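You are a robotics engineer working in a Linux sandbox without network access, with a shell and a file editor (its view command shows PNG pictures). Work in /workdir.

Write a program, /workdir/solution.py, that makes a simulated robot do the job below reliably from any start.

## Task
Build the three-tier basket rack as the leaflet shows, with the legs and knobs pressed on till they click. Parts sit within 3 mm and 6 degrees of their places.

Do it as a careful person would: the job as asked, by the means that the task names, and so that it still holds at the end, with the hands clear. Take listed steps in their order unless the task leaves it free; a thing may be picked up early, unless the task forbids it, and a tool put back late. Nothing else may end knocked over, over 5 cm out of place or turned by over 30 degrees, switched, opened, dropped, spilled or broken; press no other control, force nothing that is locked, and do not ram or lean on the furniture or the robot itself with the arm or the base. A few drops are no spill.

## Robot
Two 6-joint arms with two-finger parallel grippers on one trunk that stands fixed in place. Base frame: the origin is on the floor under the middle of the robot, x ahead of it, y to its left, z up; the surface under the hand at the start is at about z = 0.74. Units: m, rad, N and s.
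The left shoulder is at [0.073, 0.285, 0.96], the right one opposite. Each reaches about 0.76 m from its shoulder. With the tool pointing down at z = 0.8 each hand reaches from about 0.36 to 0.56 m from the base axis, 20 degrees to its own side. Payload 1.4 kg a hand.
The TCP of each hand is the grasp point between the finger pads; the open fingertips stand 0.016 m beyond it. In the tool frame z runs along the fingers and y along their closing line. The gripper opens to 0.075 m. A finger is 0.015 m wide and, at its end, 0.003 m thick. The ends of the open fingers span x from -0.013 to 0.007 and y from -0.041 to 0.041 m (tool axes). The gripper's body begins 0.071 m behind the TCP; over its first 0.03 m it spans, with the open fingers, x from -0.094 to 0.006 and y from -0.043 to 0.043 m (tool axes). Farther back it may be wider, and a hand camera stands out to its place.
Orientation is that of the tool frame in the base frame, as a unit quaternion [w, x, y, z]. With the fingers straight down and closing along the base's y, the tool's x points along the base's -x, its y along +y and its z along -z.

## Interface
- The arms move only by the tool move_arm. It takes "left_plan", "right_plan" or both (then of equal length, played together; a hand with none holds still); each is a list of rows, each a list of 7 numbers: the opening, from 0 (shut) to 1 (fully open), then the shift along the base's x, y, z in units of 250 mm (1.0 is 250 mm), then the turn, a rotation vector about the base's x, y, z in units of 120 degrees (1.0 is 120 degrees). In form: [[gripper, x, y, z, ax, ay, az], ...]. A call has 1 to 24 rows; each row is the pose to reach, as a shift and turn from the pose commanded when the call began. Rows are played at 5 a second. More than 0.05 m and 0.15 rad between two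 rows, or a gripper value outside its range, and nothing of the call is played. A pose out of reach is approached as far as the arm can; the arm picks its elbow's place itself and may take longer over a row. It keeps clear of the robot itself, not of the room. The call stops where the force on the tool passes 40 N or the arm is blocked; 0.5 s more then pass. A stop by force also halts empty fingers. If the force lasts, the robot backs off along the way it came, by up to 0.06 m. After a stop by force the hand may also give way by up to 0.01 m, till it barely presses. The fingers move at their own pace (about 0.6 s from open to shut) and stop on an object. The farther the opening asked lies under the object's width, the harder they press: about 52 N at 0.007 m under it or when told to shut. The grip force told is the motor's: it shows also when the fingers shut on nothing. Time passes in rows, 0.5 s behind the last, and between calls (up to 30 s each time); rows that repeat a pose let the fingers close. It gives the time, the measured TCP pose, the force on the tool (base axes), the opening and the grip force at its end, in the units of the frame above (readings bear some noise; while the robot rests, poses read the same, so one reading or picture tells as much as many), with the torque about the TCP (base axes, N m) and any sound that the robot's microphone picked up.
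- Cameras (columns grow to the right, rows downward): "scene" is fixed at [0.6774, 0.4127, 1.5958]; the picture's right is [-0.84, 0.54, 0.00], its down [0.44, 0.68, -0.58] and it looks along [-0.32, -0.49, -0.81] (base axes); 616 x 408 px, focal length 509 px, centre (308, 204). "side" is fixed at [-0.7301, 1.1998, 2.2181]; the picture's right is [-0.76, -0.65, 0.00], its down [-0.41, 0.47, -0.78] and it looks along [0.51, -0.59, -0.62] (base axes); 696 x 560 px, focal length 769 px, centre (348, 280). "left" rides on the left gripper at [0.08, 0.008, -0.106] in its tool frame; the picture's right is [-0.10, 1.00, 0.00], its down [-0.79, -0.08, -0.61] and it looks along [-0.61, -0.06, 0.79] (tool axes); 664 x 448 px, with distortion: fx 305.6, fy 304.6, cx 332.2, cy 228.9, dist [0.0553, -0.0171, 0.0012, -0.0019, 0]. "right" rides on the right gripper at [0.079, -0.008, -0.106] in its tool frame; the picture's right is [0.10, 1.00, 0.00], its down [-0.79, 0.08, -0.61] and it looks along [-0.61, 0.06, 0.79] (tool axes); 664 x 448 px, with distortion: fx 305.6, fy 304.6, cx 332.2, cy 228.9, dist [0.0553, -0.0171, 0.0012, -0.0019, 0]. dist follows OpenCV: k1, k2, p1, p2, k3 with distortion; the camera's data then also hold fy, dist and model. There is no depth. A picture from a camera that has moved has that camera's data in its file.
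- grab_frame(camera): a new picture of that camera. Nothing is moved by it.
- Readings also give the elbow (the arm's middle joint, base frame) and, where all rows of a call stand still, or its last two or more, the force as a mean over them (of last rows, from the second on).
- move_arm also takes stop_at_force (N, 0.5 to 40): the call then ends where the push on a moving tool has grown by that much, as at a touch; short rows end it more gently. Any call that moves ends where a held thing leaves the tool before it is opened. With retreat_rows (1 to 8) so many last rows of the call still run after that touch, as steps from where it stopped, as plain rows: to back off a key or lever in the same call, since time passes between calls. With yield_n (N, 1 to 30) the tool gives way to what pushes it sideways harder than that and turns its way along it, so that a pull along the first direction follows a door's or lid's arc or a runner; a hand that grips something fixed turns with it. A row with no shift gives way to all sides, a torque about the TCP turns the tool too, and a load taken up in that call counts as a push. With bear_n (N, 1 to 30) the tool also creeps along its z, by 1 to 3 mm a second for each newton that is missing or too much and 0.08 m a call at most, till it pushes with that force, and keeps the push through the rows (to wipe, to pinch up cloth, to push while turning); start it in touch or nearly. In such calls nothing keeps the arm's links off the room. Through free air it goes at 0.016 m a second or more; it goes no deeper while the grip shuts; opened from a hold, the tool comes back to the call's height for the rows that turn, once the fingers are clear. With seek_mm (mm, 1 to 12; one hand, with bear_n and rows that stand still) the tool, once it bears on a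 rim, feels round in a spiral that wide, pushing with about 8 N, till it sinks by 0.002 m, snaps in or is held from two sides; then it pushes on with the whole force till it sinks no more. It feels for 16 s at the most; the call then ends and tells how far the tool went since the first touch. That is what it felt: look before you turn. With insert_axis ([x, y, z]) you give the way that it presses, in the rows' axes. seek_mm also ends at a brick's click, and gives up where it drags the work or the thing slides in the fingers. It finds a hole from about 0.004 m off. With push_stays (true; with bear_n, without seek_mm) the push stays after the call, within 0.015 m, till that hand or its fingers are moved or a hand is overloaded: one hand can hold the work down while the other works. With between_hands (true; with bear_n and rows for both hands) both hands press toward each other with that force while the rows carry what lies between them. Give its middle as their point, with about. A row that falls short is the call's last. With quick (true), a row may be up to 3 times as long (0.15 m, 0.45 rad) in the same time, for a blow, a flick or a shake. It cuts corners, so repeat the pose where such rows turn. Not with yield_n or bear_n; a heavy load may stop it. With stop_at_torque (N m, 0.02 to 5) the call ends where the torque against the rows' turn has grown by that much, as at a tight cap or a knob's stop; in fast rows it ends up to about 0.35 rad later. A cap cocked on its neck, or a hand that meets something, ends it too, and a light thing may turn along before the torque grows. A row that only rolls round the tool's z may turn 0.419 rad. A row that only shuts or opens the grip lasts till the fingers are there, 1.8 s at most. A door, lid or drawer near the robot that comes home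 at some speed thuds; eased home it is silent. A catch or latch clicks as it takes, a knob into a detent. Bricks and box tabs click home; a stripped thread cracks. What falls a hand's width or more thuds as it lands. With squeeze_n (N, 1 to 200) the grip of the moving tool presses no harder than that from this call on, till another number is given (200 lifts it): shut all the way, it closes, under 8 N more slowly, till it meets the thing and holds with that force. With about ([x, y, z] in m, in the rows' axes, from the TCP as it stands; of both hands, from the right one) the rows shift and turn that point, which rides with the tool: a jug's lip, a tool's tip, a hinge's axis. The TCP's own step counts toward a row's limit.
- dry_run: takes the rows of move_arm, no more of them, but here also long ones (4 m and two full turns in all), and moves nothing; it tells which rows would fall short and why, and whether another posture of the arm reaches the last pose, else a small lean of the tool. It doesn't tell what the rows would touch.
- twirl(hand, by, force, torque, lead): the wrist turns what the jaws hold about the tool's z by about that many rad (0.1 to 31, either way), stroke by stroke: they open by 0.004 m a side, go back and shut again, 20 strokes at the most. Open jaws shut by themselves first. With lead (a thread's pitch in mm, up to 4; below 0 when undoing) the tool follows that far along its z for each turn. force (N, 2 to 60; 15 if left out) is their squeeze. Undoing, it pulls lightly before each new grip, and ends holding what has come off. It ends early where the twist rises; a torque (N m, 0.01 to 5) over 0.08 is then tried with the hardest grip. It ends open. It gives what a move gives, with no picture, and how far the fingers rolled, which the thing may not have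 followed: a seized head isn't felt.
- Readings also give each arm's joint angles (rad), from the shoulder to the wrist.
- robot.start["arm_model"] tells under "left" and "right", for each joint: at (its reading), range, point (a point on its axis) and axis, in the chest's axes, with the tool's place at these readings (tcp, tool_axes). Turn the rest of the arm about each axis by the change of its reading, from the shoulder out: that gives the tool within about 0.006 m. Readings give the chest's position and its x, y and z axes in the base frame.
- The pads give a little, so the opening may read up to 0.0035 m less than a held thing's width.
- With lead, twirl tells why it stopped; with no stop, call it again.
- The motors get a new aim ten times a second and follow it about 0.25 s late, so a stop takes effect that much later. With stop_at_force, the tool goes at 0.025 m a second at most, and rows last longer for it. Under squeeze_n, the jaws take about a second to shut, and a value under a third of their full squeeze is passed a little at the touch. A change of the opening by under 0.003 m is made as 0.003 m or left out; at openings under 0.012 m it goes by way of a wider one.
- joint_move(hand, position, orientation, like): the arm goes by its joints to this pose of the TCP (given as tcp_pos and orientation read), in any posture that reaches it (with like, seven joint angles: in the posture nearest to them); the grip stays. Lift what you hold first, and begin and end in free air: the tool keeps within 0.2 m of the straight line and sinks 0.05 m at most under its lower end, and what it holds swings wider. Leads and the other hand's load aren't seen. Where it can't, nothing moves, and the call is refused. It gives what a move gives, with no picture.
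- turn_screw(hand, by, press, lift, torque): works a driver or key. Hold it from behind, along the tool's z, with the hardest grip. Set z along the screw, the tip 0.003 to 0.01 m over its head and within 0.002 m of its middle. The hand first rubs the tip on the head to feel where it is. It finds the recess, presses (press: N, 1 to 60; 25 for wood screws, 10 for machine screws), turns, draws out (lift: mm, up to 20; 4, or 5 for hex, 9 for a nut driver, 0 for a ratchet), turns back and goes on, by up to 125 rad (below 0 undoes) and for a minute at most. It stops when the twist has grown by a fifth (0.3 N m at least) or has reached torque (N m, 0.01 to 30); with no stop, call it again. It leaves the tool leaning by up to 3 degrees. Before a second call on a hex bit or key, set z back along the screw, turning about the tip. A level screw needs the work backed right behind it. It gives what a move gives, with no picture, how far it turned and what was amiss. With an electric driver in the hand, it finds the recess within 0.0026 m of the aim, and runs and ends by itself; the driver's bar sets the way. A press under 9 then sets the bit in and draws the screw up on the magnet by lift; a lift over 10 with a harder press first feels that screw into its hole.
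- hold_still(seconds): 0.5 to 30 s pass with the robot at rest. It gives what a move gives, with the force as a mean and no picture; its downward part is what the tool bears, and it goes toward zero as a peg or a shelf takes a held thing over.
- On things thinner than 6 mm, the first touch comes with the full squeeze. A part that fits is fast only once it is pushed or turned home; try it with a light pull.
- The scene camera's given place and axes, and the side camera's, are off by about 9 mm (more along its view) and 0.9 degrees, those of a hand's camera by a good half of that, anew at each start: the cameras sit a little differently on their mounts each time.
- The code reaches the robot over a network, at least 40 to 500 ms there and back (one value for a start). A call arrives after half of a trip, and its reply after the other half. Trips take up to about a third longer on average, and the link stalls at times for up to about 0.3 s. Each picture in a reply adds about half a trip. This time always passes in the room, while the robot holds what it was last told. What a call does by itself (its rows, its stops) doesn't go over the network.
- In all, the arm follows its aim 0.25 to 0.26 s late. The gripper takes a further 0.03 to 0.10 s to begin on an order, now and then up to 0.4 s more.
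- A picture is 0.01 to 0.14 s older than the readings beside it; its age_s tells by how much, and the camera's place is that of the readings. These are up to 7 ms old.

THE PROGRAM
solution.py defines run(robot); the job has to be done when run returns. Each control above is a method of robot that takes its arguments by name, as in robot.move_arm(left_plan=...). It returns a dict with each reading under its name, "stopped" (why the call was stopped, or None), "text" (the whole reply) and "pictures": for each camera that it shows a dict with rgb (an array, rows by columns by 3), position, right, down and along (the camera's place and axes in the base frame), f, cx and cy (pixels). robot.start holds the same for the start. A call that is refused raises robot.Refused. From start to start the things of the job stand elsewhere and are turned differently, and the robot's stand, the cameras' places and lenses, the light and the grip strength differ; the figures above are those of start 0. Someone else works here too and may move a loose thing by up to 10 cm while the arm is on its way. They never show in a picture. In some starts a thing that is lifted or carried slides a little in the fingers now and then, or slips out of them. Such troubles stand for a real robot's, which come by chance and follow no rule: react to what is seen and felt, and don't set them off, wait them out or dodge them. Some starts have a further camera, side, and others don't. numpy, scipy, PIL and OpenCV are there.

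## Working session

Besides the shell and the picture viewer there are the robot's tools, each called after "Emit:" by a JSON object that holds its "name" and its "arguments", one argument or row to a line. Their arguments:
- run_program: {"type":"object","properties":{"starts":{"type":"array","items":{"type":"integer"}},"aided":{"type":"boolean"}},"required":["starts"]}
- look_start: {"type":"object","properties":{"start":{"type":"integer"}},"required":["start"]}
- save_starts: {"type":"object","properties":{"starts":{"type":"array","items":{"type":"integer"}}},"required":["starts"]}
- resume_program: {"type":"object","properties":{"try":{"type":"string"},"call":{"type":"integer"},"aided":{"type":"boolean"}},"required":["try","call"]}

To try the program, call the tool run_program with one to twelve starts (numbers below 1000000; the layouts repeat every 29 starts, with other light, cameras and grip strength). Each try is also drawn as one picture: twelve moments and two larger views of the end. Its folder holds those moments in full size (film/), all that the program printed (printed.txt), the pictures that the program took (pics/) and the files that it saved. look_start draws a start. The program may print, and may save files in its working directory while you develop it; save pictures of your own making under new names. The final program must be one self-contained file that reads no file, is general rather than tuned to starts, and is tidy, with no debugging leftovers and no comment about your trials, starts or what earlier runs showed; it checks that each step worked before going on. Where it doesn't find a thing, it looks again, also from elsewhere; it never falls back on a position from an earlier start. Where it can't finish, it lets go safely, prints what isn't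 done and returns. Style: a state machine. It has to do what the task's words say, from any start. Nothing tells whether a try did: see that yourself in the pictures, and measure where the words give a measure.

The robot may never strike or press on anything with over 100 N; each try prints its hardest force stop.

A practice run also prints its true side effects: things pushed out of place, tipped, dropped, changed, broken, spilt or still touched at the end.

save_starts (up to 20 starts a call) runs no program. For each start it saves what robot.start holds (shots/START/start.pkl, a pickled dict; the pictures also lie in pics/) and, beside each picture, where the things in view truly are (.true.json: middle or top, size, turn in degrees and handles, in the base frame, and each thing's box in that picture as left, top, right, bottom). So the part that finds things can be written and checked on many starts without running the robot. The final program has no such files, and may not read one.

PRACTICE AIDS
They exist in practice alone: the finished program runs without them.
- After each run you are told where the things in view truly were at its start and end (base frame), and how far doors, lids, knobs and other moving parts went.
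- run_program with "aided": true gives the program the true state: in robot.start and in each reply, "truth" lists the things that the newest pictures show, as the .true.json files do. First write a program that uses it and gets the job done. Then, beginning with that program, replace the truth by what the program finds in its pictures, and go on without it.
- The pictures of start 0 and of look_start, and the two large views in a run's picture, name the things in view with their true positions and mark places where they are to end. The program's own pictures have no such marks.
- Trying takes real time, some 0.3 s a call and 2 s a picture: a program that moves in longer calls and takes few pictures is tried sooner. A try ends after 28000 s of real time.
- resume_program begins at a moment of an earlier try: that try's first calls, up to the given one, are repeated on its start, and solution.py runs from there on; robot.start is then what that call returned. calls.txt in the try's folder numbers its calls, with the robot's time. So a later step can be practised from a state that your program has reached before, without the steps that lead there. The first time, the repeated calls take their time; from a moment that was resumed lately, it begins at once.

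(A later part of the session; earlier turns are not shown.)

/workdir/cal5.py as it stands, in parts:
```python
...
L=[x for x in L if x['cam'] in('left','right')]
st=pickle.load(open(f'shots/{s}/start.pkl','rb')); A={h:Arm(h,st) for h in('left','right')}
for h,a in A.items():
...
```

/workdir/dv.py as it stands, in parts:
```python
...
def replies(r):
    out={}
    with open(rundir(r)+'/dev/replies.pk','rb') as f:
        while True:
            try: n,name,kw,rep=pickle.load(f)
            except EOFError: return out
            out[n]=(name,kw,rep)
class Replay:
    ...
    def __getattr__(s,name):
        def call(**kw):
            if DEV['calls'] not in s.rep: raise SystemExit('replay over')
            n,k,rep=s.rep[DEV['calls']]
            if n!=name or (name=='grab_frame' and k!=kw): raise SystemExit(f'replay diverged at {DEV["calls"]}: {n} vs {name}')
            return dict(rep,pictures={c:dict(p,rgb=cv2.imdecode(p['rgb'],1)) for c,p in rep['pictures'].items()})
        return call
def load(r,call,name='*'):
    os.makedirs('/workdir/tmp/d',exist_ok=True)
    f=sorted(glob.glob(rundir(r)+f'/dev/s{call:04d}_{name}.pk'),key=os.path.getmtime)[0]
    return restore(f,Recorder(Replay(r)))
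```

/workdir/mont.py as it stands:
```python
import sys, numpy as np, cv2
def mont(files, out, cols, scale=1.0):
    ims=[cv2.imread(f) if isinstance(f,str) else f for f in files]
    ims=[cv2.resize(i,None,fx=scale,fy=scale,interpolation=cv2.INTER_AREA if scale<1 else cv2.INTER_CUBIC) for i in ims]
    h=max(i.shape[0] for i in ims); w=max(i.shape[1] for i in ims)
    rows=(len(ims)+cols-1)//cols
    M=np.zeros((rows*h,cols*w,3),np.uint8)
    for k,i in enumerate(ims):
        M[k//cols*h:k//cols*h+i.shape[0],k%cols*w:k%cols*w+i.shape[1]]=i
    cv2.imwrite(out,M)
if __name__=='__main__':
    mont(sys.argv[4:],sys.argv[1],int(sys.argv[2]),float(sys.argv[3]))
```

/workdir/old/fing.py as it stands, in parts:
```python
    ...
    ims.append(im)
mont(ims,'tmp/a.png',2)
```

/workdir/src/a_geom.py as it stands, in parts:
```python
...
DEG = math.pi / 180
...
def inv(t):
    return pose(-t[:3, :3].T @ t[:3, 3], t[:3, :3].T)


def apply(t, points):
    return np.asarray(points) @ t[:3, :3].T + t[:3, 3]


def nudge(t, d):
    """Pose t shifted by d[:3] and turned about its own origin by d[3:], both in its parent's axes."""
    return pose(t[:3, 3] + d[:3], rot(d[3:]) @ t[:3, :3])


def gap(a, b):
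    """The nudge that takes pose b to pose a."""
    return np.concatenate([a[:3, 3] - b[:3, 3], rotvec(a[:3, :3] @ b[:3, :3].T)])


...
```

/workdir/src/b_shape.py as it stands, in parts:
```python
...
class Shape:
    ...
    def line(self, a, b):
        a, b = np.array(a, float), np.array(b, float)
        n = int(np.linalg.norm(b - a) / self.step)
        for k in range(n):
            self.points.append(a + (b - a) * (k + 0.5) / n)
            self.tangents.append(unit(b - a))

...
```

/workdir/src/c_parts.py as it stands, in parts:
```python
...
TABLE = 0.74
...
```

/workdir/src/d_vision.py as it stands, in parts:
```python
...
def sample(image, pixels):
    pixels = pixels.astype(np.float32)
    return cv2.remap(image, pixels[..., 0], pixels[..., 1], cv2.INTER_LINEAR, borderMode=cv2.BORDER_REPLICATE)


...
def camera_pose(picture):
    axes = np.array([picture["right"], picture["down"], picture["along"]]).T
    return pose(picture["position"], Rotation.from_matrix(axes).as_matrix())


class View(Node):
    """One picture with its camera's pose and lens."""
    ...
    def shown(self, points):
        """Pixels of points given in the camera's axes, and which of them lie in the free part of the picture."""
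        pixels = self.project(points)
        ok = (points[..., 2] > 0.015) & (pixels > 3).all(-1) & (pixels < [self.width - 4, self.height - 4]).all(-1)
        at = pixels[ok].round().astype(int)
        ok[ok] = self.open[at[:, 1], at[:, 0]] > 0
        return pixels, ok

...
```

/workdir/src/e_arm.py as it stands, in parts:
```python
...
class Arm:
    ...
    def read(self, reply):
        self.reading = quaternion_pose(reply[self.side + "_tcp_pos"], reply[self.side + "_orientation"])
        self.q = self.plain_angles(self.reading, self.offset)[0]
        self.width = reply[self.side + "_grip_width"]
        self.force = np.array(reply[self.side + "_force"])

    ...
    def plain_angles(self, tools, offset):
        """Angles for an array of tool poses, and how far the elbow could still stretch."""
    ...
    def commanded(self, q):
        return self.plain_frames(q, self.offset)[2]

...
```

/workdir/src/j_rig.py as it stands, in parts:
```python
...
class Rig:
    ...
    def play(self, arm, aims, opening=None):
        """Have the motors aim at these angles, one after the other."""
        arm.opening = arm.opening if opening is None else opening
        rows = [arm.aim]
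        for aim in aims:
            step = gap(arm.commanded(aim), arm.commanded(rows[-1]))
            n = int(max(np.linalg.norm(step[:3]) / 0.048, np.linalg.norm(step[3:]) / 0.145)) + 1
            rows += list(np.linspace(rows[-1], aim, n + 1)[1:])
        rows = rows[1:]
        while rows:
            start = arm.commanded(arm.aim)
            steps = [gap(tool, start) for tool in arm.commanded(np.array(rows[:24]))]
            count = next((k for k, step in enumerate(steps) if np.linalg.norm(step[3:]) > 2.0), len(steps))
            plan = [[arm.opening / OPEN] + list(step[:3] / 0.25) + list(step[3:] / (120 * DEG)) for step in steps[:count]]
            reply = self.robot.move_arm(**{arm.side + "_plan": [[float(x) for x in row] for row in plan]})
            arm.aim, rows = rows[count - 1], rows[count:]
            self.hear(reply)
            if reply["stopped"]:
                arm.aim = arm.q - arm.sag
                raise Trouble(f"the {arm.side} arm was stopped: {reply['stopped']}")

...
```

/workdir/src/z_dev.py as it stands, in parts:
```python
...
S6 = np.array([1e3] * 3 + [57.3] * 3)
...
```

```bash
cd /workdir && for s in 24 20 17; do echo == $s; cut -c1-200 runs/011_start$s/log.txt | head -12; done; cat > d1.py <<'E'
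exec(open('dv.py').read())
for r in('011_start24','011_start20','011_start17'):
    R=replies(r); job,_=load(r,0); a=job.rig.arms[1]
    for n,(name,kw,rep) in R.items():
        if rep.get('stopped'):
            a.read(rep); print(r,n,a.q,a.reading[:3,3]*1e3,a.reading[:3,2],rep['right_elbow'],rep['right_force'],rep['stopped'][:80])
E
python3 d1.py
```

```text
== 24
[0 0s 1c] STATE survey
[17 32s 3c]   TEXT the right forearm leant on something, up to 40 N | hardest press of base, trunk or arm so far: 37 N | stops so far: 1 | stopped in row 10 (right hand): the arm was blocked (forearm 
[17 32s 3c] PRINT the right arm was stopped: stopped in row 10 (right hand): the arm was blocked (forearm on something outside); the commanded pose is now the measured one
[17 32s 3c] STATE recover
[17 32s 3c] STATE search
[17 32s 3c] missing [('basket', 'green'), ('basket', 'yellow'), ('basket', 'red'), ('holder', 'wood'), ('cup', 'blue'), ('divider', 'white'), ('leg', 'white'), ('knob', 'black')]
[18 34s 3c]   TEXT the right forearm leant on something, up to 30 N | hardest press of base, trunk or arm so far: 37 N | stops so far: 2 | stopped in row 3 (right hand): the arm was blocked; the comma
[18 34s 3c] PRINT the right arm was stopped: stopped in row 3 (right hand): the arm was blocked; the commanded pose is now the measured one
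[18 34s 3c] STATE recover
[18 34s 3c] STATE search
[18 34s 3c] missing [('basket', 'green'), ('basket', 'yellow'), ('basket', 'red'), ('holder', 'wood'), ('cup', 'blue'), ('divider', 'white'), ('leg', 'white'), ('knob', 'black')]
[19 35s 3c]   TEXT the right forearm leant on something, up to 47 N | hardest press of base, trunk or arm so far: 37 N | stops so far: 3 | stopped in row 4 (right hand): the arm was blocked (forearm o
== 20
[0 0s 1c] STATE survey
[21 45s 4c]   TEXT the right forearm leant on something, up to 16 N | stops so far: 1 | stopped in row 18 (right hand): the arm was blocked (hand on something outside); the commanded pose is now the m
[21 45s 4c] PRINT the right arm was stopped: stopped in row 18 (right hand): the arm was blocked (hand on something outside); the commanded pose is now the measured one
[21 45s 4c] STATE recover
[21 45s 4c] STATE search
[21 45s 4c] missing [('basket', 'green'), ('basket', 'yellow'), ('basket', 'red'), ('holder', 'wood'), ('cup', 'blue'), ('divider', 'white'), ('leg', 'white'), ('knob', 'black')]
[22 46s 4c]   TEXT the right forearm leant on something, up to 33 N | stops so far: 2 | stopped in row 3 (right hand): the arm was blocked (forearm on something outside); the commanded pose is now the
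[22 46s 4c] PRINT the right arm was stopped: stopped in row 3 (right hand): the arm was blocked (forearm on something outside); the commanded pose is now the measured one
[22 46s 4c] STATE recover
[22 46s 4c] STATE search
[22 46s 4c] missing [('basket', 'green'), ('basket', 'yellow'), ('basket', 'red'), ('holder', 'wood'), ('cup', 'blue'), ('divider', 'white'), ('leg', 'white'), ('knob', 'black')]
[23 49s 4c]   TEXT stops so far: 2
== 17
[0 0s 1c] STATE survey
[21 55s 4c]   TEXT the right forearm leant on something, up to 5 N
[22 56s 4c]   TEXT the right forearm leant on something, up to 12 N | stops so far: 1 | stopped in row 3 (right hand): the arm was blocked (forearm on something outside); the commanded pose is now the
[22 56s 4c] PRINT the right arm was stopped: stopped in row 3 (right hand): the arm was blocked (forearm on something outside); the commanded pose is now the measured one
[22 56s 4c] STATE recover
[22 56s 4c] STATE search
[22 56s 4c] missing [('basket', 'green'), ('basket', 'yellow'), ('basket', 'red'), ('holder', 'wood'), ('cup', 'blue'), ('divider', 'white'), ('leg', 'white'), ('knob', 'black')]
[23 57s 4c]   TEXT the right forearm leant on something, up to 29 N | stops so far: 2 | stopped in row 3 (right hand): the arm was blocked (forearm on something outside); the commanded pose is now the
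[23 57s 4c] PRINT the right arm was stopped: stopped in row 3 (right hand): the arm was blocked (forearm on something outside); the commanded pose is now the measured one
[23 57s 4c] STATE recover
[23 57s 4c] STATE search
[23 57s 4c] missing [('basket', 'green'), ('basket', 'yellow'), ('basket', 'red'), ('holder', 'wood'), ('cup', 'blue'), ('divider', 'white'), ('leg', 'white'), ('knob', 'black')]
011_start24 17 [-0.65 -0.02  1.57  1.42 -0.39  0.33] [ 316.6 -400.3 1003.7] [ 0.36  0.2  -0.91] [0.071, -0.3092, 1.2239] [1.7, 1.9, -1.6] stopped in row 10 (right hand): the arm was blocked (forearm on something outsid
011_start24 18 [-0.61  0.05  1.51  1.41 -0.3   0.47] [ 331.9 -407.9  996.8] [ 0.3   0.15 -0.94] [0.086, -0.3191, 1.2239] [1.9, -1.1, 1.1] stopped in row 3 (right hand): the arm was blocked; the commanded pose is now th
011_start24 19 [-0.62  0.07  1.44  1.57 -0.33  0.3 ] [ 310.9 -398.6 1008.5] [ 0.23  0.23 -0.95] [0.0909, -0.322, 1.2232] [-0.6, 4.0, 0.6] stopped in row 4 (right hand): the arm was blocked (forearm on something outside
011_start24 22 [-0.62  0.    1.32  1.11 -0.41 -0.51] [ 403.5 -488.3 1082.1] [ 0.72 -0.02 -0.7 ] [0.0759, -0.3119, 1.2241] [-0.9, 5.4, -3.5] stopped in row 13 (right hand): the arm was blocked (forearm on something outsid
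011_start24 23 [-0.62  0.    1.3   1.26 -0.37 -0.68] [ 377.1 -487.  1071.9] [ 0.62 -0.01 -0.78] [0.0769, -0.3119, 1.2239] [0.9, 3.1, 1.2] stopped in row 6 (right hand): the arm was blocked (forearm on something outside
011_start24 24 [-0.65 -0.05  1.37  1.34 -0.28 -0.53] [ 337.7 -480.4 1056.4] [ 0.52 -0.05 -0.85] [0.0662, -0.305, 1.2238] [-0.5, 1.6, 0.6] stopped in row 5 (right hand): the arm was blocked (forearm on something outside
011_start20 21 [-0.73 -0.15  1.69  1.22 -0.29 -1.07] [ 294.8 -495.7  995.3] [ 0.46 -0.03 -0.89] [0.0461, -0.2868, 1.2211] [-0.6, 0.8, -0.7] stopped in row 18 (right hand): the arm was blocked (hand on something outside);
011_start20 22 [-0.73 -0.13  1.63  1.35 -0.29 -1.09] [ 281.6 -485.1  999.5] [ 0.4   0.03 -0.92] [0.0491, -0.29, 1.2219] [0.3, 1.4, -0.2] stopped in row 3 (right hand): the arm was blocked (forearm on something outside
011_start20 37 [-0.63  0.1   1.25  1.7  -0.11 -0.34] [ 282.  -457.8 1035.5] [ 0.14  0.03 -0.99] [0.0972, -0.327, 1.2232] [0.8, 2.1, 0.0] stopped in row 5 (right hand): the arm was blocked (forearm on something outside
011_start20 38 [-0.63  0.09  1.26  1.68 -0.15 -0.48] [ 287.2 -459.8 1033.4] [ 0.18  0.06 -0.98] [0.0948, -0.326, 1.223] [0.5, 3.4, -0.7] stopped in row 3 (right hand): the arm was blocked (forearm on something outside
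011_start20 39 [-0.64  0.06  1.33  1.59 -0.17 -0.59] [ 292.4 -468.3 1025.7] [ 0.23  0.04 -0.97] [0.088, -0.3209, 1.2239] [-0.1, 1.0, -0.7] stopped in row 3 (right hand): the arm was blocked; the commanded pose is now th
011_start20 40 [-0.69 -0.05  1.48  1.5  -0.2  -0.04] [ 283.7 -444.7 1018.6] [ 0.29  0.02 -0.96] [0.0651, -0.304, 1.2241] [0.4, 1.1, -0.2] stopped in row 8 (right hand): the arm was blocked (forearm on something outside
011_start17 22 [-0.92  0.    1.63  1.65 -0.36 -0.47] [ 212.7 -435.5  978.2] [ 0.2   0.32 -0.93] [0.0729, -0.317, 1.2241] [0.3, 0.4, -1.5] stopped in row 3 (right hand): the arm was blocked (forearm on something outside
011_start17 23 [-0.92  0.02  1.6   1.73 -0.35 -0.41] [ 206.3 -427.4  988.5] [ 0.15  0.36 -0.92] [0.0759, -0.321, 1.224] [0.5, 1.3, -0.2] stopped in row 3 (right hand): the arm was blocked (forearm on something outside
011_start17 24 [-0.93  0.01  1.62  1.69 -0.37 -0.49] [ 208.6 -430.9  982.2] [ 0.19  0.35 -0.92] [0.0739, -0.3181, 1.224] [-0.1, 2.7, 0.5] stopped in row 3 (right hand): the arm was blocked; the commanded pose is now th
```

View /workdir/runs/011_start24/film.png

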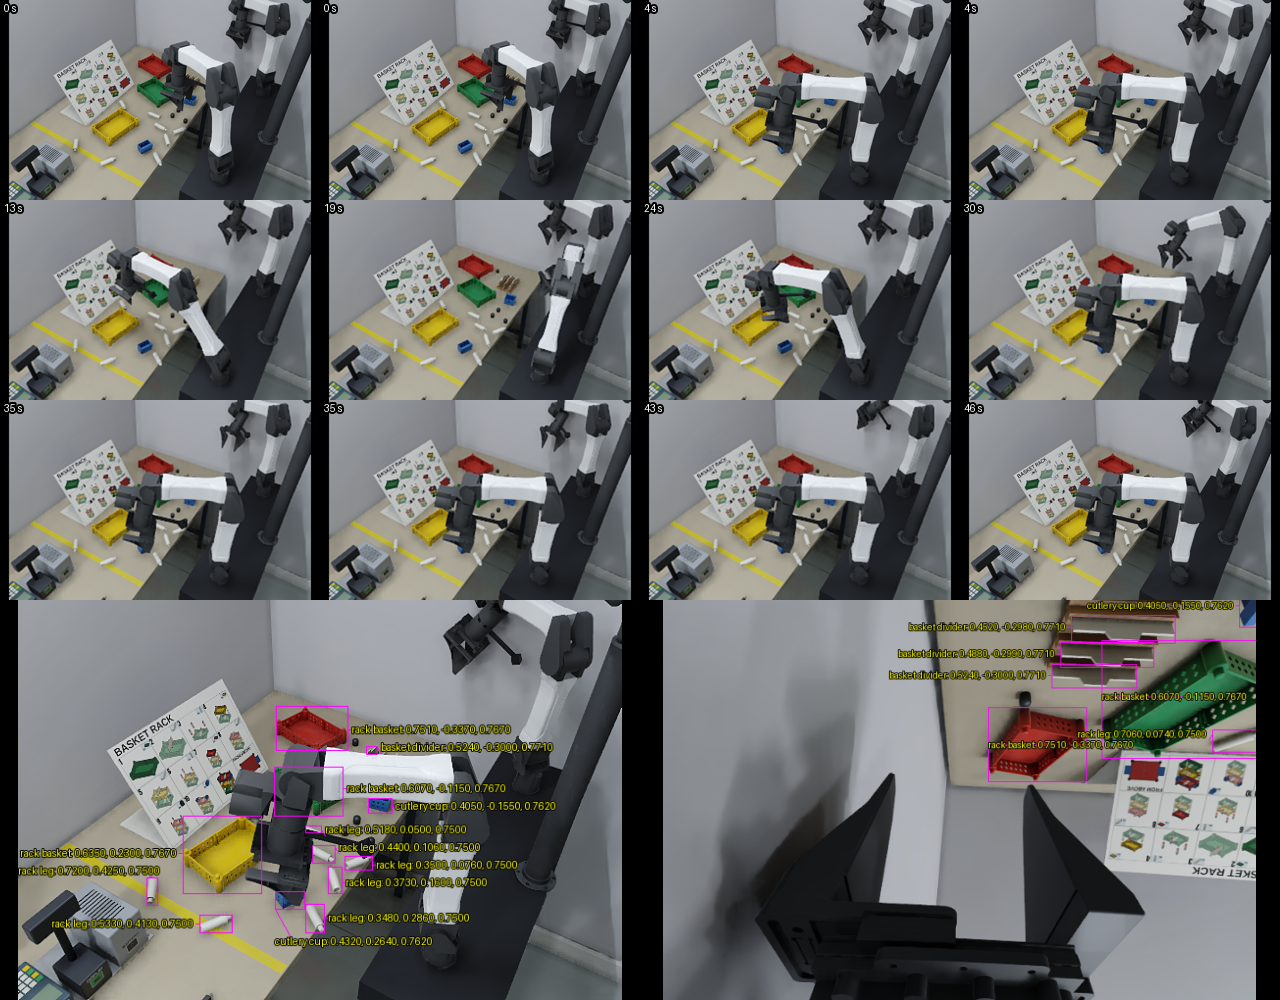

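```bash
cd /workdir && cat > d2.py <<'E'
exec(open('dv.py').read())
ims=[]
xs,ys=np.arange(1.1,0.05,-.005),np.arange(.9,-.9,-.005)
G=np.stack(np.meshgrid(xs,ys,indexing='ij'),-1); G=np.dstack([G,np.full(G.shape[:2],TABLE)])
for s in range(29):
    st=pickle.load(open(f'shots/{s}/start.pkl','rb')); im=np.zeros(G.shape,np.uint8)
    for c in('side','scene'):
        if c in st['pictures']:
            p=st['pictures'][c]; v=View(p,camera_pose(p)); px,ok=v.shown(apply(inv(v.place),G)); im[ok]=sample(v.rgb,px)[ok][:,::-1]
    for y in(-.7,-.6,-.5,-.4,0,.4): cv2.line(im,(int((.9-y)/.005),195),(int((.9-y)/.005),210),(0,0,255))
    for x in(.2,.3,.8,.9,1.): cv2.line(im,(345,int((1.1-x)/.005)),(360,int((1.1-x)/.005)),(0,0,255))
    cv2.putText(im,str(s),(5,20),0,.6,(255,255,255),1); ims.append(im)
mont(ims,'tmp/a.png',5,1.1)
E
python3 d2.py
```

```text
(no output)
```

View /workdir/tmp/a.png

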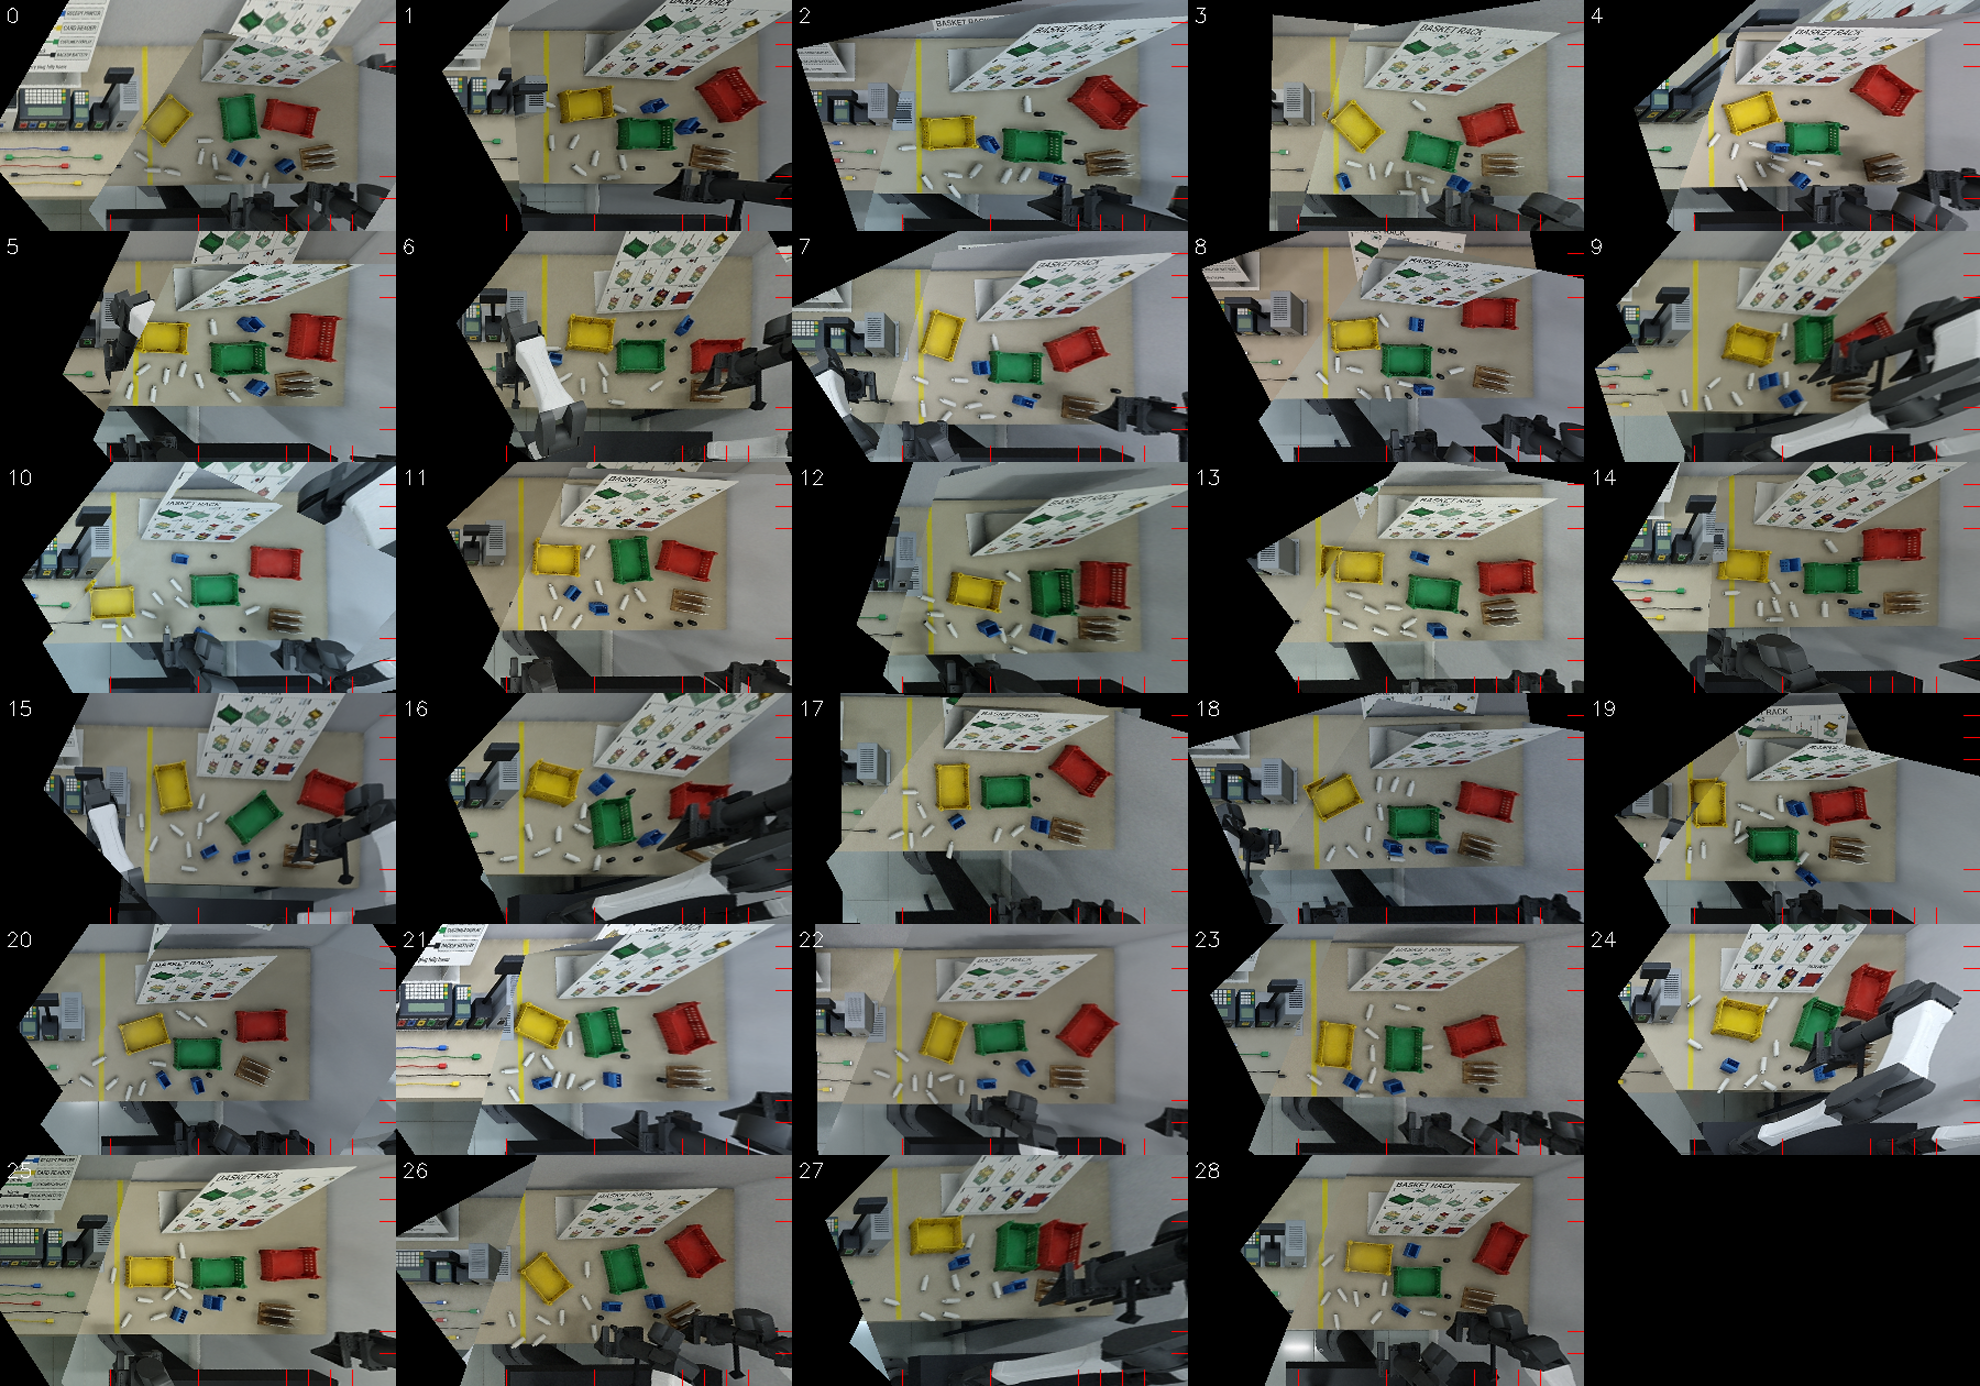

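```bash
cd /workdir && grep -v "STATE\|missing" runs/011_start0/log.txt | cut -c1-250 | tail -105
```

```text
[39 113s 23c] aside leg 7.247861626054943
[39 113s 23c] PLAN white leg r c0.6 at[332. -67. 760.] tilt0 ->  spot r c0.6 at[298.   0. 760.] tilt0 grasp [-11.   0.  16.] [1. 0. 0.]
[41 127s 23c] focus leg shown 1.00 score 0.94
[41 127s 23c] restance [ 1.78  0.51  0.    0.    0.   -0.65]
[42 132s 23c] at grasp [-0.12  0.38  1.61  0.07 -0.03  0.12]
[43 133s 23c] closed 18.9 20.0
[46 142s 24c]   sag [-0.63  5.57 -1.3   4.56  1.62 -1.75] miss [ 0.09 -0.86 -0.86]
[47 142s 24c]   fit Node [-1.9   0.17  2.19 -0.1  -0.65  0.01] [0.37 0.16 0.64 0.67 0.45 0.2 ]
[47 142s 24c]   seen leg shown 0.65 score 0.86 edges 0.98
[49 146s 24c] laid [1.74 1.64 0.12 0.57 0.04 0.05]
[52 150s 24c] focus leg shown 1.00 score 0.88
[52 150s 26c] blocking ['leg', 'leg']
[52 150s 30c] aside leg 6.438992656587436
[52 150s 30c] PLAN white leg r c0.6 at[369.   0. 760.] tilt0 ->  spot r c0.6 at[ 327. -277.  760.] tilt0 grasp [-11.   0.  27.] [1. 0. 0.]
[54 162s 31c] focus leg shown 1.00 score 0.88
[54 162s 31c] restance [ 2.05 -0.99  0.    0.   -0.   -0.01]
[55 167s 31c] at grasp [-0.19  1.39  3.78  0.39 -0.42  0.17]
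[56 168s 31c] closed 18.5 20.0
[58 175s 31c]   sag [-0.44  1.57  4.79 -3.34 -2.88  0.42] miss [-0.69  0.36 -0.83]
[59 175s 31c]   fit Node [-1.11  0.03  1.61 -0.02 -0.1   0.06] [0.28 0.17 0.54 0.67 0.49 0.3 ]
[59 175s 31c]   seen leg shown 0.69 score 0.96 edges 0.94
[61 180s 31c] laid [-0.16  0.36 -1.92 -0.04 -0.13  0.12]
[64 183s 31c] focus leg shown 1.00 score 0.93
[64 183s 33c] blocking ['leg']
[64 183s 38c] aside leg 7.087825981160226
[64 183s 38c] PLAN white leg r c0.7 at[448. -36. 760.] tilt0 ->  spot r c0.6 at[ 424. -276.  760.] tilt0 grasp [10.  0. 52.] [-1.  0. -0.]
[67 198s 39c] focus leg shown 1.00 score 0.86
[67 198s 39c] restance [-0.25  0.34  0.   -0.    0.    0.27]
[68 203s 39c] at grasp [-0.56 -0.49  0.18  0.14  0.02 -0.12]
[69 204s 39c] closed 18.5 20.0
[72 215s 39c]   sag [-0.26 -0.73  4.73 -0.24 -1.78 -1.94] miss [-0.75  0.14  0.12]
[73 215s 39c]   fit Node [-1.26  0.18  1.62 -0.1  -0.68 -0.27] [0.54 0.18 0.99 0.67 0.66 0.17]
[73 215s 39c]   seen leg shown 0.54 score 0.97 edges 0.95
[75 219s 39c] laid [ 1.54  0.08 -0.27 -0.24 -0.29  0.12]
[78 222s 40c] focus leg shown 1.00 score 0.98
[78 222s 41c] blocking []
[78 222s 41c] PLAN green basket r c0.5 at[ 460. -175.  773.] tilt0 ->  spot r c0.4 at[418. -93. 773.] tilt0 grasp [93. -2. 33.] [ 0.  0. -1.]
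[80 229s 42c] focus basket shown 0.72 score 0.93
[80 229s 42c] restance [0.9  0.87 0.   0.   0.   0.15]
[81 234s 42c] at grasp [ 1.21  0.47  0.59  0.19 -0.43  0.18]
[82 235s 42c] closed 2.4 3.0
[85 244s 42c]   sag [ 0.25  6.53  8.22 -5.04 11.1   3.75] miss [-0.75 -2.16 -3.75]
[86 244s 43c]   fit Node [-0.   -0.02  0.42  0.24  0.22 -0.31] [0.06 0.06 0.2  0.08 0.08 0.04]
[86 244s 43c]   seen basket shown 0.42 score 0.91 edges 0.94
[88 248s 43c] laid [ 0.06 -0.26 -0.33 -0.19 -0.25  0.12]
[91 252s 43c] focus basket shown 0.71 score 0.92
[91 252s 43c] blocking []
[91 252s 43c] PLAN white divider r c0.3 at[ 327. -539.  784.] tilt10 ->  SEAT r c0.3 at[416.  -1. 782.] tilt10 grasp [-3.  0. 36.] [ 0.17  0.   -0.98]
[93 259s 43c] focus divider shown 0.66 score 0.95
[93 259s 43c] restance [ 0.67 -0.15  0.   -0.   -0.    0.  ]
[94 262s 43c] at grasp [ 0.49  0.4   1.19 -0.03 -0.11  0.01]
[95 264s 43c] closed 2.4 3.0
[98 274s 43c]   sag [ 1.7  -1.68  2.62  3.93  0.97  0.61] miss [-0.83  0.16  1.15]
[99 274s 44c]   fit Node [-0.73  0.06  1.29  0.03 -0.78 -0.23] [0.4  0.24 1.87 0.19 0.75 0.17]
[99 274s 44c]   fit Node [-0.2  -0.17 -0.02 -0.09  0.1  -0.  ] [1.34 1.34 0.06 0.08 0.05 0.3 ]
[99 274s 44c]   fit Seat [ 0.79  0.66  0.    0.   -0.    0.1 ] [1.34 1.35 0.01 0.01 0.01 0.3 ]
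[99 274s 44c]   seen divider shown 0.49 score 0.82 edges 1.00
[99 274s 44c]   seen basket shown 0.88 score 0.95 edges 0.93
[99 274s 44c] hover [-0.3  -0.61 44.04 -0.13 -0.8   0.18]
[100 277s 44c]   sag [0.2  2.69 1.16 0.   2.87 2.46] miss [ 0.45 -0.03 -0.49]
[100 277s 44c] aligned [ 0.67  0.01 38.55 -0.   -0.23 -0.15]
[101 277s 44c]   fit Node [-0.04  0.05  0.23  0.01  0.11 -0.04] [0.41 0.24 1.89 0.19 0.77 0.18]
[101 277s 44c]   fit Node [-0.07  0.12  0.37  0.01 -0.14  0.  ] [1.34 1.34 0.06 0.08 0.05 0.3 ]
[101 277s 44c]   fit Seat [ 0.29 -0.48 -0.    0.    0.   -0.07] [1.34 1.35 0.01 0.01 0.01 0.3 ]
[101 277s 44c]   seen divider shown 0.49 score 0.82 edges 1.00
[101 277s 44c]   seen basket shown 0.89 score 0.95 edges 0.93
[101 277s 44c] seen [ 0.41  0.65 38.7  -0.01 -0.26 -0.04]
[102 280s 44c] entered [ 0.36  0.37 31.59  0.23 -0.6  -0.02] [-2.  -0.9  2.1]
[103 283s 44c] down [-0.04  0.53 -0.06  0.22 -0.37 -0.02] [1.3 0.2 1.4]
[104 285s 44c] pushed 4 [ 0.58 -0.66 -0.37  0.11 -0.37 -0.03] [3.4 3.5 1.7]
[105 286s 44c] eased [ 0.91  0.23 -0.21  0.23 -0.6  -0.02] [ 2.   2.2 -1. ]
[106 286s 44c]   fit Node [-1.13  0.08  0.3  -0.   -0.71  0.01] [1.76 0.28 2.11 0.69 3.09 0.46]
[106 286s 44c]   fit Node [-0.04 -0.04 -0.37 -0.1   0.15 -0.  ] [1.34 1.34 0.04 0.06 0.05 0.3 ]
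[106 286s 44c]   fit Seat [ 0.18  0.15  0.    0.   -0.    0.12] [1.34 1.34 0.01 0.01 0.01 0.3 ]
[106 286s 44c]   seen divider shown 0.16 score 0.98 edges 1.00
[106 286s 44c]   seen basket shown 0.81 score 0.92 edges 0.90
[106 286s 44c] seen [ 2.21  0.06 -0.65  0.13 -1.16 -0.16]
[109 291s 44c] blocking []
[109 291s 46c] PLAN white leg l c1.3 at[314. 239. 759.] tilt40 ->  SEAT l c0.9 at[473. -85. 836.] tilt50 grasp [-10.   0.  55.] [ 0.77  0.   -0.64]
[112 302s 46c] focus leg shown 1.00 score 0.95
[112 302s 46c] restance [ 0.12  2.14  0.    0.   -0.   -0.19]
[113 306s 46c] at grasp [-0.72  1.2   1.98  0.03  0.04  0.24]
[114 308s 46c] closed 18.700000000000003 20.0
[117 319s 46c]   sag [ 0.06  0.84  4.61  0.12 -0.77 -0.49] miss [-0.65  0.82 -0.33]
[118 319s 47c]   fit Node [-0.93  0.01  0.14 -0.05  1.58  0.05] [0.56 0.14 0.53 0.54 1.01 0.45]
[118 319s 47c]   fit Node [ 0.18 -0.33  0.23 -0.   -0.04 -0.  ] [1.37 1.36 0.72 0.23 0.25 0.29]
[118 319s 47c]   fit Seat [-0.73  1.33 -0.   -0.    0.    0.15] [1.7  1.58 0.01 0.01 0.01 0.41]
[118 319s 47c]   seen leg shown 0.75 score 0.58 edges 0.88
[118 319s 47c]   seen basket shown 0.16 score 0.97 edges 0.95
[118 319s 47c] hover [-0.51 -0.37 20.24  1.04  1.1   0.  ]
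[119 323s 47c]   sag [ 0.49  6.49 -1.21 -1.7   0.06 -0.67] miss [ 0.5  -0.16 -0.82]
[119 323s 47c] aligned [ 0.57 -0.21 14.12 -0.12 -0.09 -0.  ]
[120 323s 47c]   fit Node [-0.23 -0.01  0.22 -0.04  0.4   0.05] [0.62 0.14 0.62 0.54 1.15 0.44]
[120 323s 47c]   fit Node [-0.08  0.01  0.4   0.04  0.03  0.  ] [1.37 1.36 0.74 0.22 0.23 0.29]
[120 323s 47c]   fit Seat [ 0.32 -0.03 -0.   -0.   -0.    0.08] [1.76 1.64 0.01 0.01 0.01 0.42]
[120 323s 47c]   seen leg shown 0.76 score 0.55 edges 0.84
[120 323s 47c]   seen basket shown 0.16 score 0.97 edges 0.96
[120 323s 47c] seen [-0.01 -0.14 14.5   0.22  0.21  0.  ]
[121 326s 47c] entered [ 0.51 -0.31  9.53 -0.2  -0.17 -0.  ] [0.3 0.7 2.6]
[122 328s 47c] down [ 0.16 -0.6   1.93 -0.2  -0.17 -0.  ] [-0.7  0.7  1.9]
[123 330s 47c] pushed 4 [-0.48 -0.13  0.61 -0.23  0.06 -0.  ] [ 0.9 -0.9  4.2]
[124 332s 47c] pushed 8 [-2.34  0.16 -1.54  0.04  0.5   0.  ] [-2.7  3.1  8.3]
[125 334s 47c]   TEXT stops so far: 1 | stopped in row 6 (left hand): the arm was blocked; the commanded pose is now the measured one
[125 334s 47c] PRINT the left arm was stopped: stopped in row 6 (left hand): the arm was blocked; the commanded pose is now the measured one
[125 334s 47c] PRINT not done: white leg, white leg, white leg, white leg, yellow basket, white divider, white leg, white leg, white leg, white leg, red basket, white divider, black knob, black knob, black knob, black knob, blue cup, blue cup
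```

```bash
cd /workdir && ls runs/011_start0/film runs/011_start0/dev/*.jpg | tr '\n' ' '; cat > d1.py <<'E'
exec(open('dv.py').read())
R=replies('011_start0'); job,_=load('011_start0',115,'put'); a=job.rig.arms[0]
cmd=a.commanded(a.aim)
for n in range(116,126):
    name,kw,rep=R[n]
    if name!='move_arm' or 'left_plan' not in kw: continue
    r=np.array(kw['left_plan'][-1]); cmd=nudge(cmd,np.r_[r[1:4]*.25,r[4:]*120*DEG]); a.read(rep)
    print(n,gap(cmd,a.reading)*S6,(a.plain_angles(cmd,a.offset)[0]-a.q)*1e3,a.q,a.force,rep['left_wrist_torque'])
print(R[125][2]['text'])
fs=sorted(glob.glob('runs/011_start0/dev/v*.jpg'))
mont(fs[-6:],'tmp/a.png',3,.65)
E
python3 d1.py
```

```text
runs/011_start0/dev/v0047_1.jpg runs/011_start0/dev/v0059_2.jpg runs/011_start0/dev/v0073_3.jpg runs/011_start0/dev/v0086_4.jpg runs/011_start0/dev/v0099_5.jpg runs/011_start0/dev/v0101_6.jpg runs/011_start0/dev/v0106_7.jpg runs/011_start0/dev/v0109_8.jpg runs/011_start0/dev/v0118_9.jpg runs/011_start0/dev/v0120_10.jpg  runs/011_start0/film: 00_0s.png 01_7s.png 02_24s.png 03_49s.png 04_70s.png 05_97s.png 06_127s.png 07_150s.png 08_197s.png 09_249s.png 10_297s.png 11_334s.png 116 [ 4.46 -2.98 -1.41  0.34 -0.96 -0.27] [ -5.5   13.14 -11.69 -12.51 -10.92   6.68] [-0.46  0.5   1.34  0.71  0.19 -0.34] [-5.   1.8 -2.5] [-0.05, 0.01, 0.02]
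117 [ 0.98 -1.13  2.26 -0.22 -0.23 -0.06] [-0.06 -0.84 -4.61 -0.12  0.77  0.49] [-0.77  0.65  1.42  0.15 -0.01 -0.05] [-1.4  1.1 -0.6] [-0.06, -0.04, 0.0]
119 [-0.19 -0.14  2.78 -0.12 -0.17 -0.05] [-0.49 -6.49  1.21  1.7  -0.06  0.67] [-0.77  0.65  1.47  0.08 -0.01 -0.05] [-2.1  1.7 -0.1] [-0.06, -0.06, 0.03]
121 [ -1.8    1.53 -10.75   0.43   0.42   0.02] [ -0.5   17.36  11.91 -18.78  -0.87  -0.17] [-0.76  0.66  1.49  0.04 -0.01 -0.05] [0.3 0.7 2.6] [0.07, 0.09, 0.0]
122 [-1.54  1.65 -8.94  0.46  0.35  0.05] [ -0.42  14.25   9.31 -13.57  -1.97   0.58] [-0.77  0.68  1.49  0.02 -0.01 -0.05] [-0.7  0.7  1.9] [0.06, 0.07, 0.01]
123 [-16.35  15.21 -31.95   4.52   4.75   0.07] [-0.95 26.61 18.27 69.55 -1.53 -1.68] [-0.76  0.68  1.5   0.02 -0.01 -0.05] [ 0.9 -0.9  4.2] [0.05, 0.01, 0.01]
124 [-33.96  32.67 -60.2    8.8    9.35   0.27] [ -0.18  51.23  40.18 132.65  -2.17  -4.94] [-0.76  0.68  1.49  0.02 -0.   -0.05] [-2.7  3.1  8.3] [-0.14, -0.16, -0.03]
125 [ -67.33   62.61 -104.48   16.65   17.82   -0.15] [ -0.88  88.6   66.68 270.26   5.14  -2.74] [-0.76  0.68  1.49 -0.02 -0.01 -0.06] [-0.9  0.6  0.6] [-0.09, -0.1, 0.01]
time: 334.3
left_tcp_pos: [0.472, -0.0964, 0.856]
left_orientation: [0.44, 0.303, 0.825, -0.187]
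left_force: [-0.9, 0.6, 0.6]
left_wrist_torque: [-0.09, -0.1, 0.01]
left_grip_width: 0.0187
left_finger_force: 51.9
left_joint angles: [0.764, 0.677, 0.0, 1.733, -0.265, 1.581, 0.056]
left_elbow: [0.1939, 0.171, 1.166]
right_tcp_pos: [0.3001, -0.4199, 1.0381]
right_orientation: [0.092, 0.223, 0.97, -0.025]
right_force: [-0.3, -0.4, 0.2]
right_wrist_torque: [0.03, 0.01, -0.05]
right_grip_width: 0.0194
right_finger_force: 0.0
right_joint angles: [-0.459, 0.003, 0.0, 1.574, 1.374, 1.576, -0.009]
right_elbow: [0.079, -0.309, 1.2242]
left joints allow a turn about the tool's z of: [2.094, -1.92]
chest position: [-0.0001, -0.0, 0.96]
chest axes: [[1.0, 0.0, 0.0], [0.0, 1.0, 0.0], [0.0, 0.0, 1.0]]
stops so far: 1
stopped in row 6 (left hand): the arm was blocked; the commanded pose is now the measured one
```

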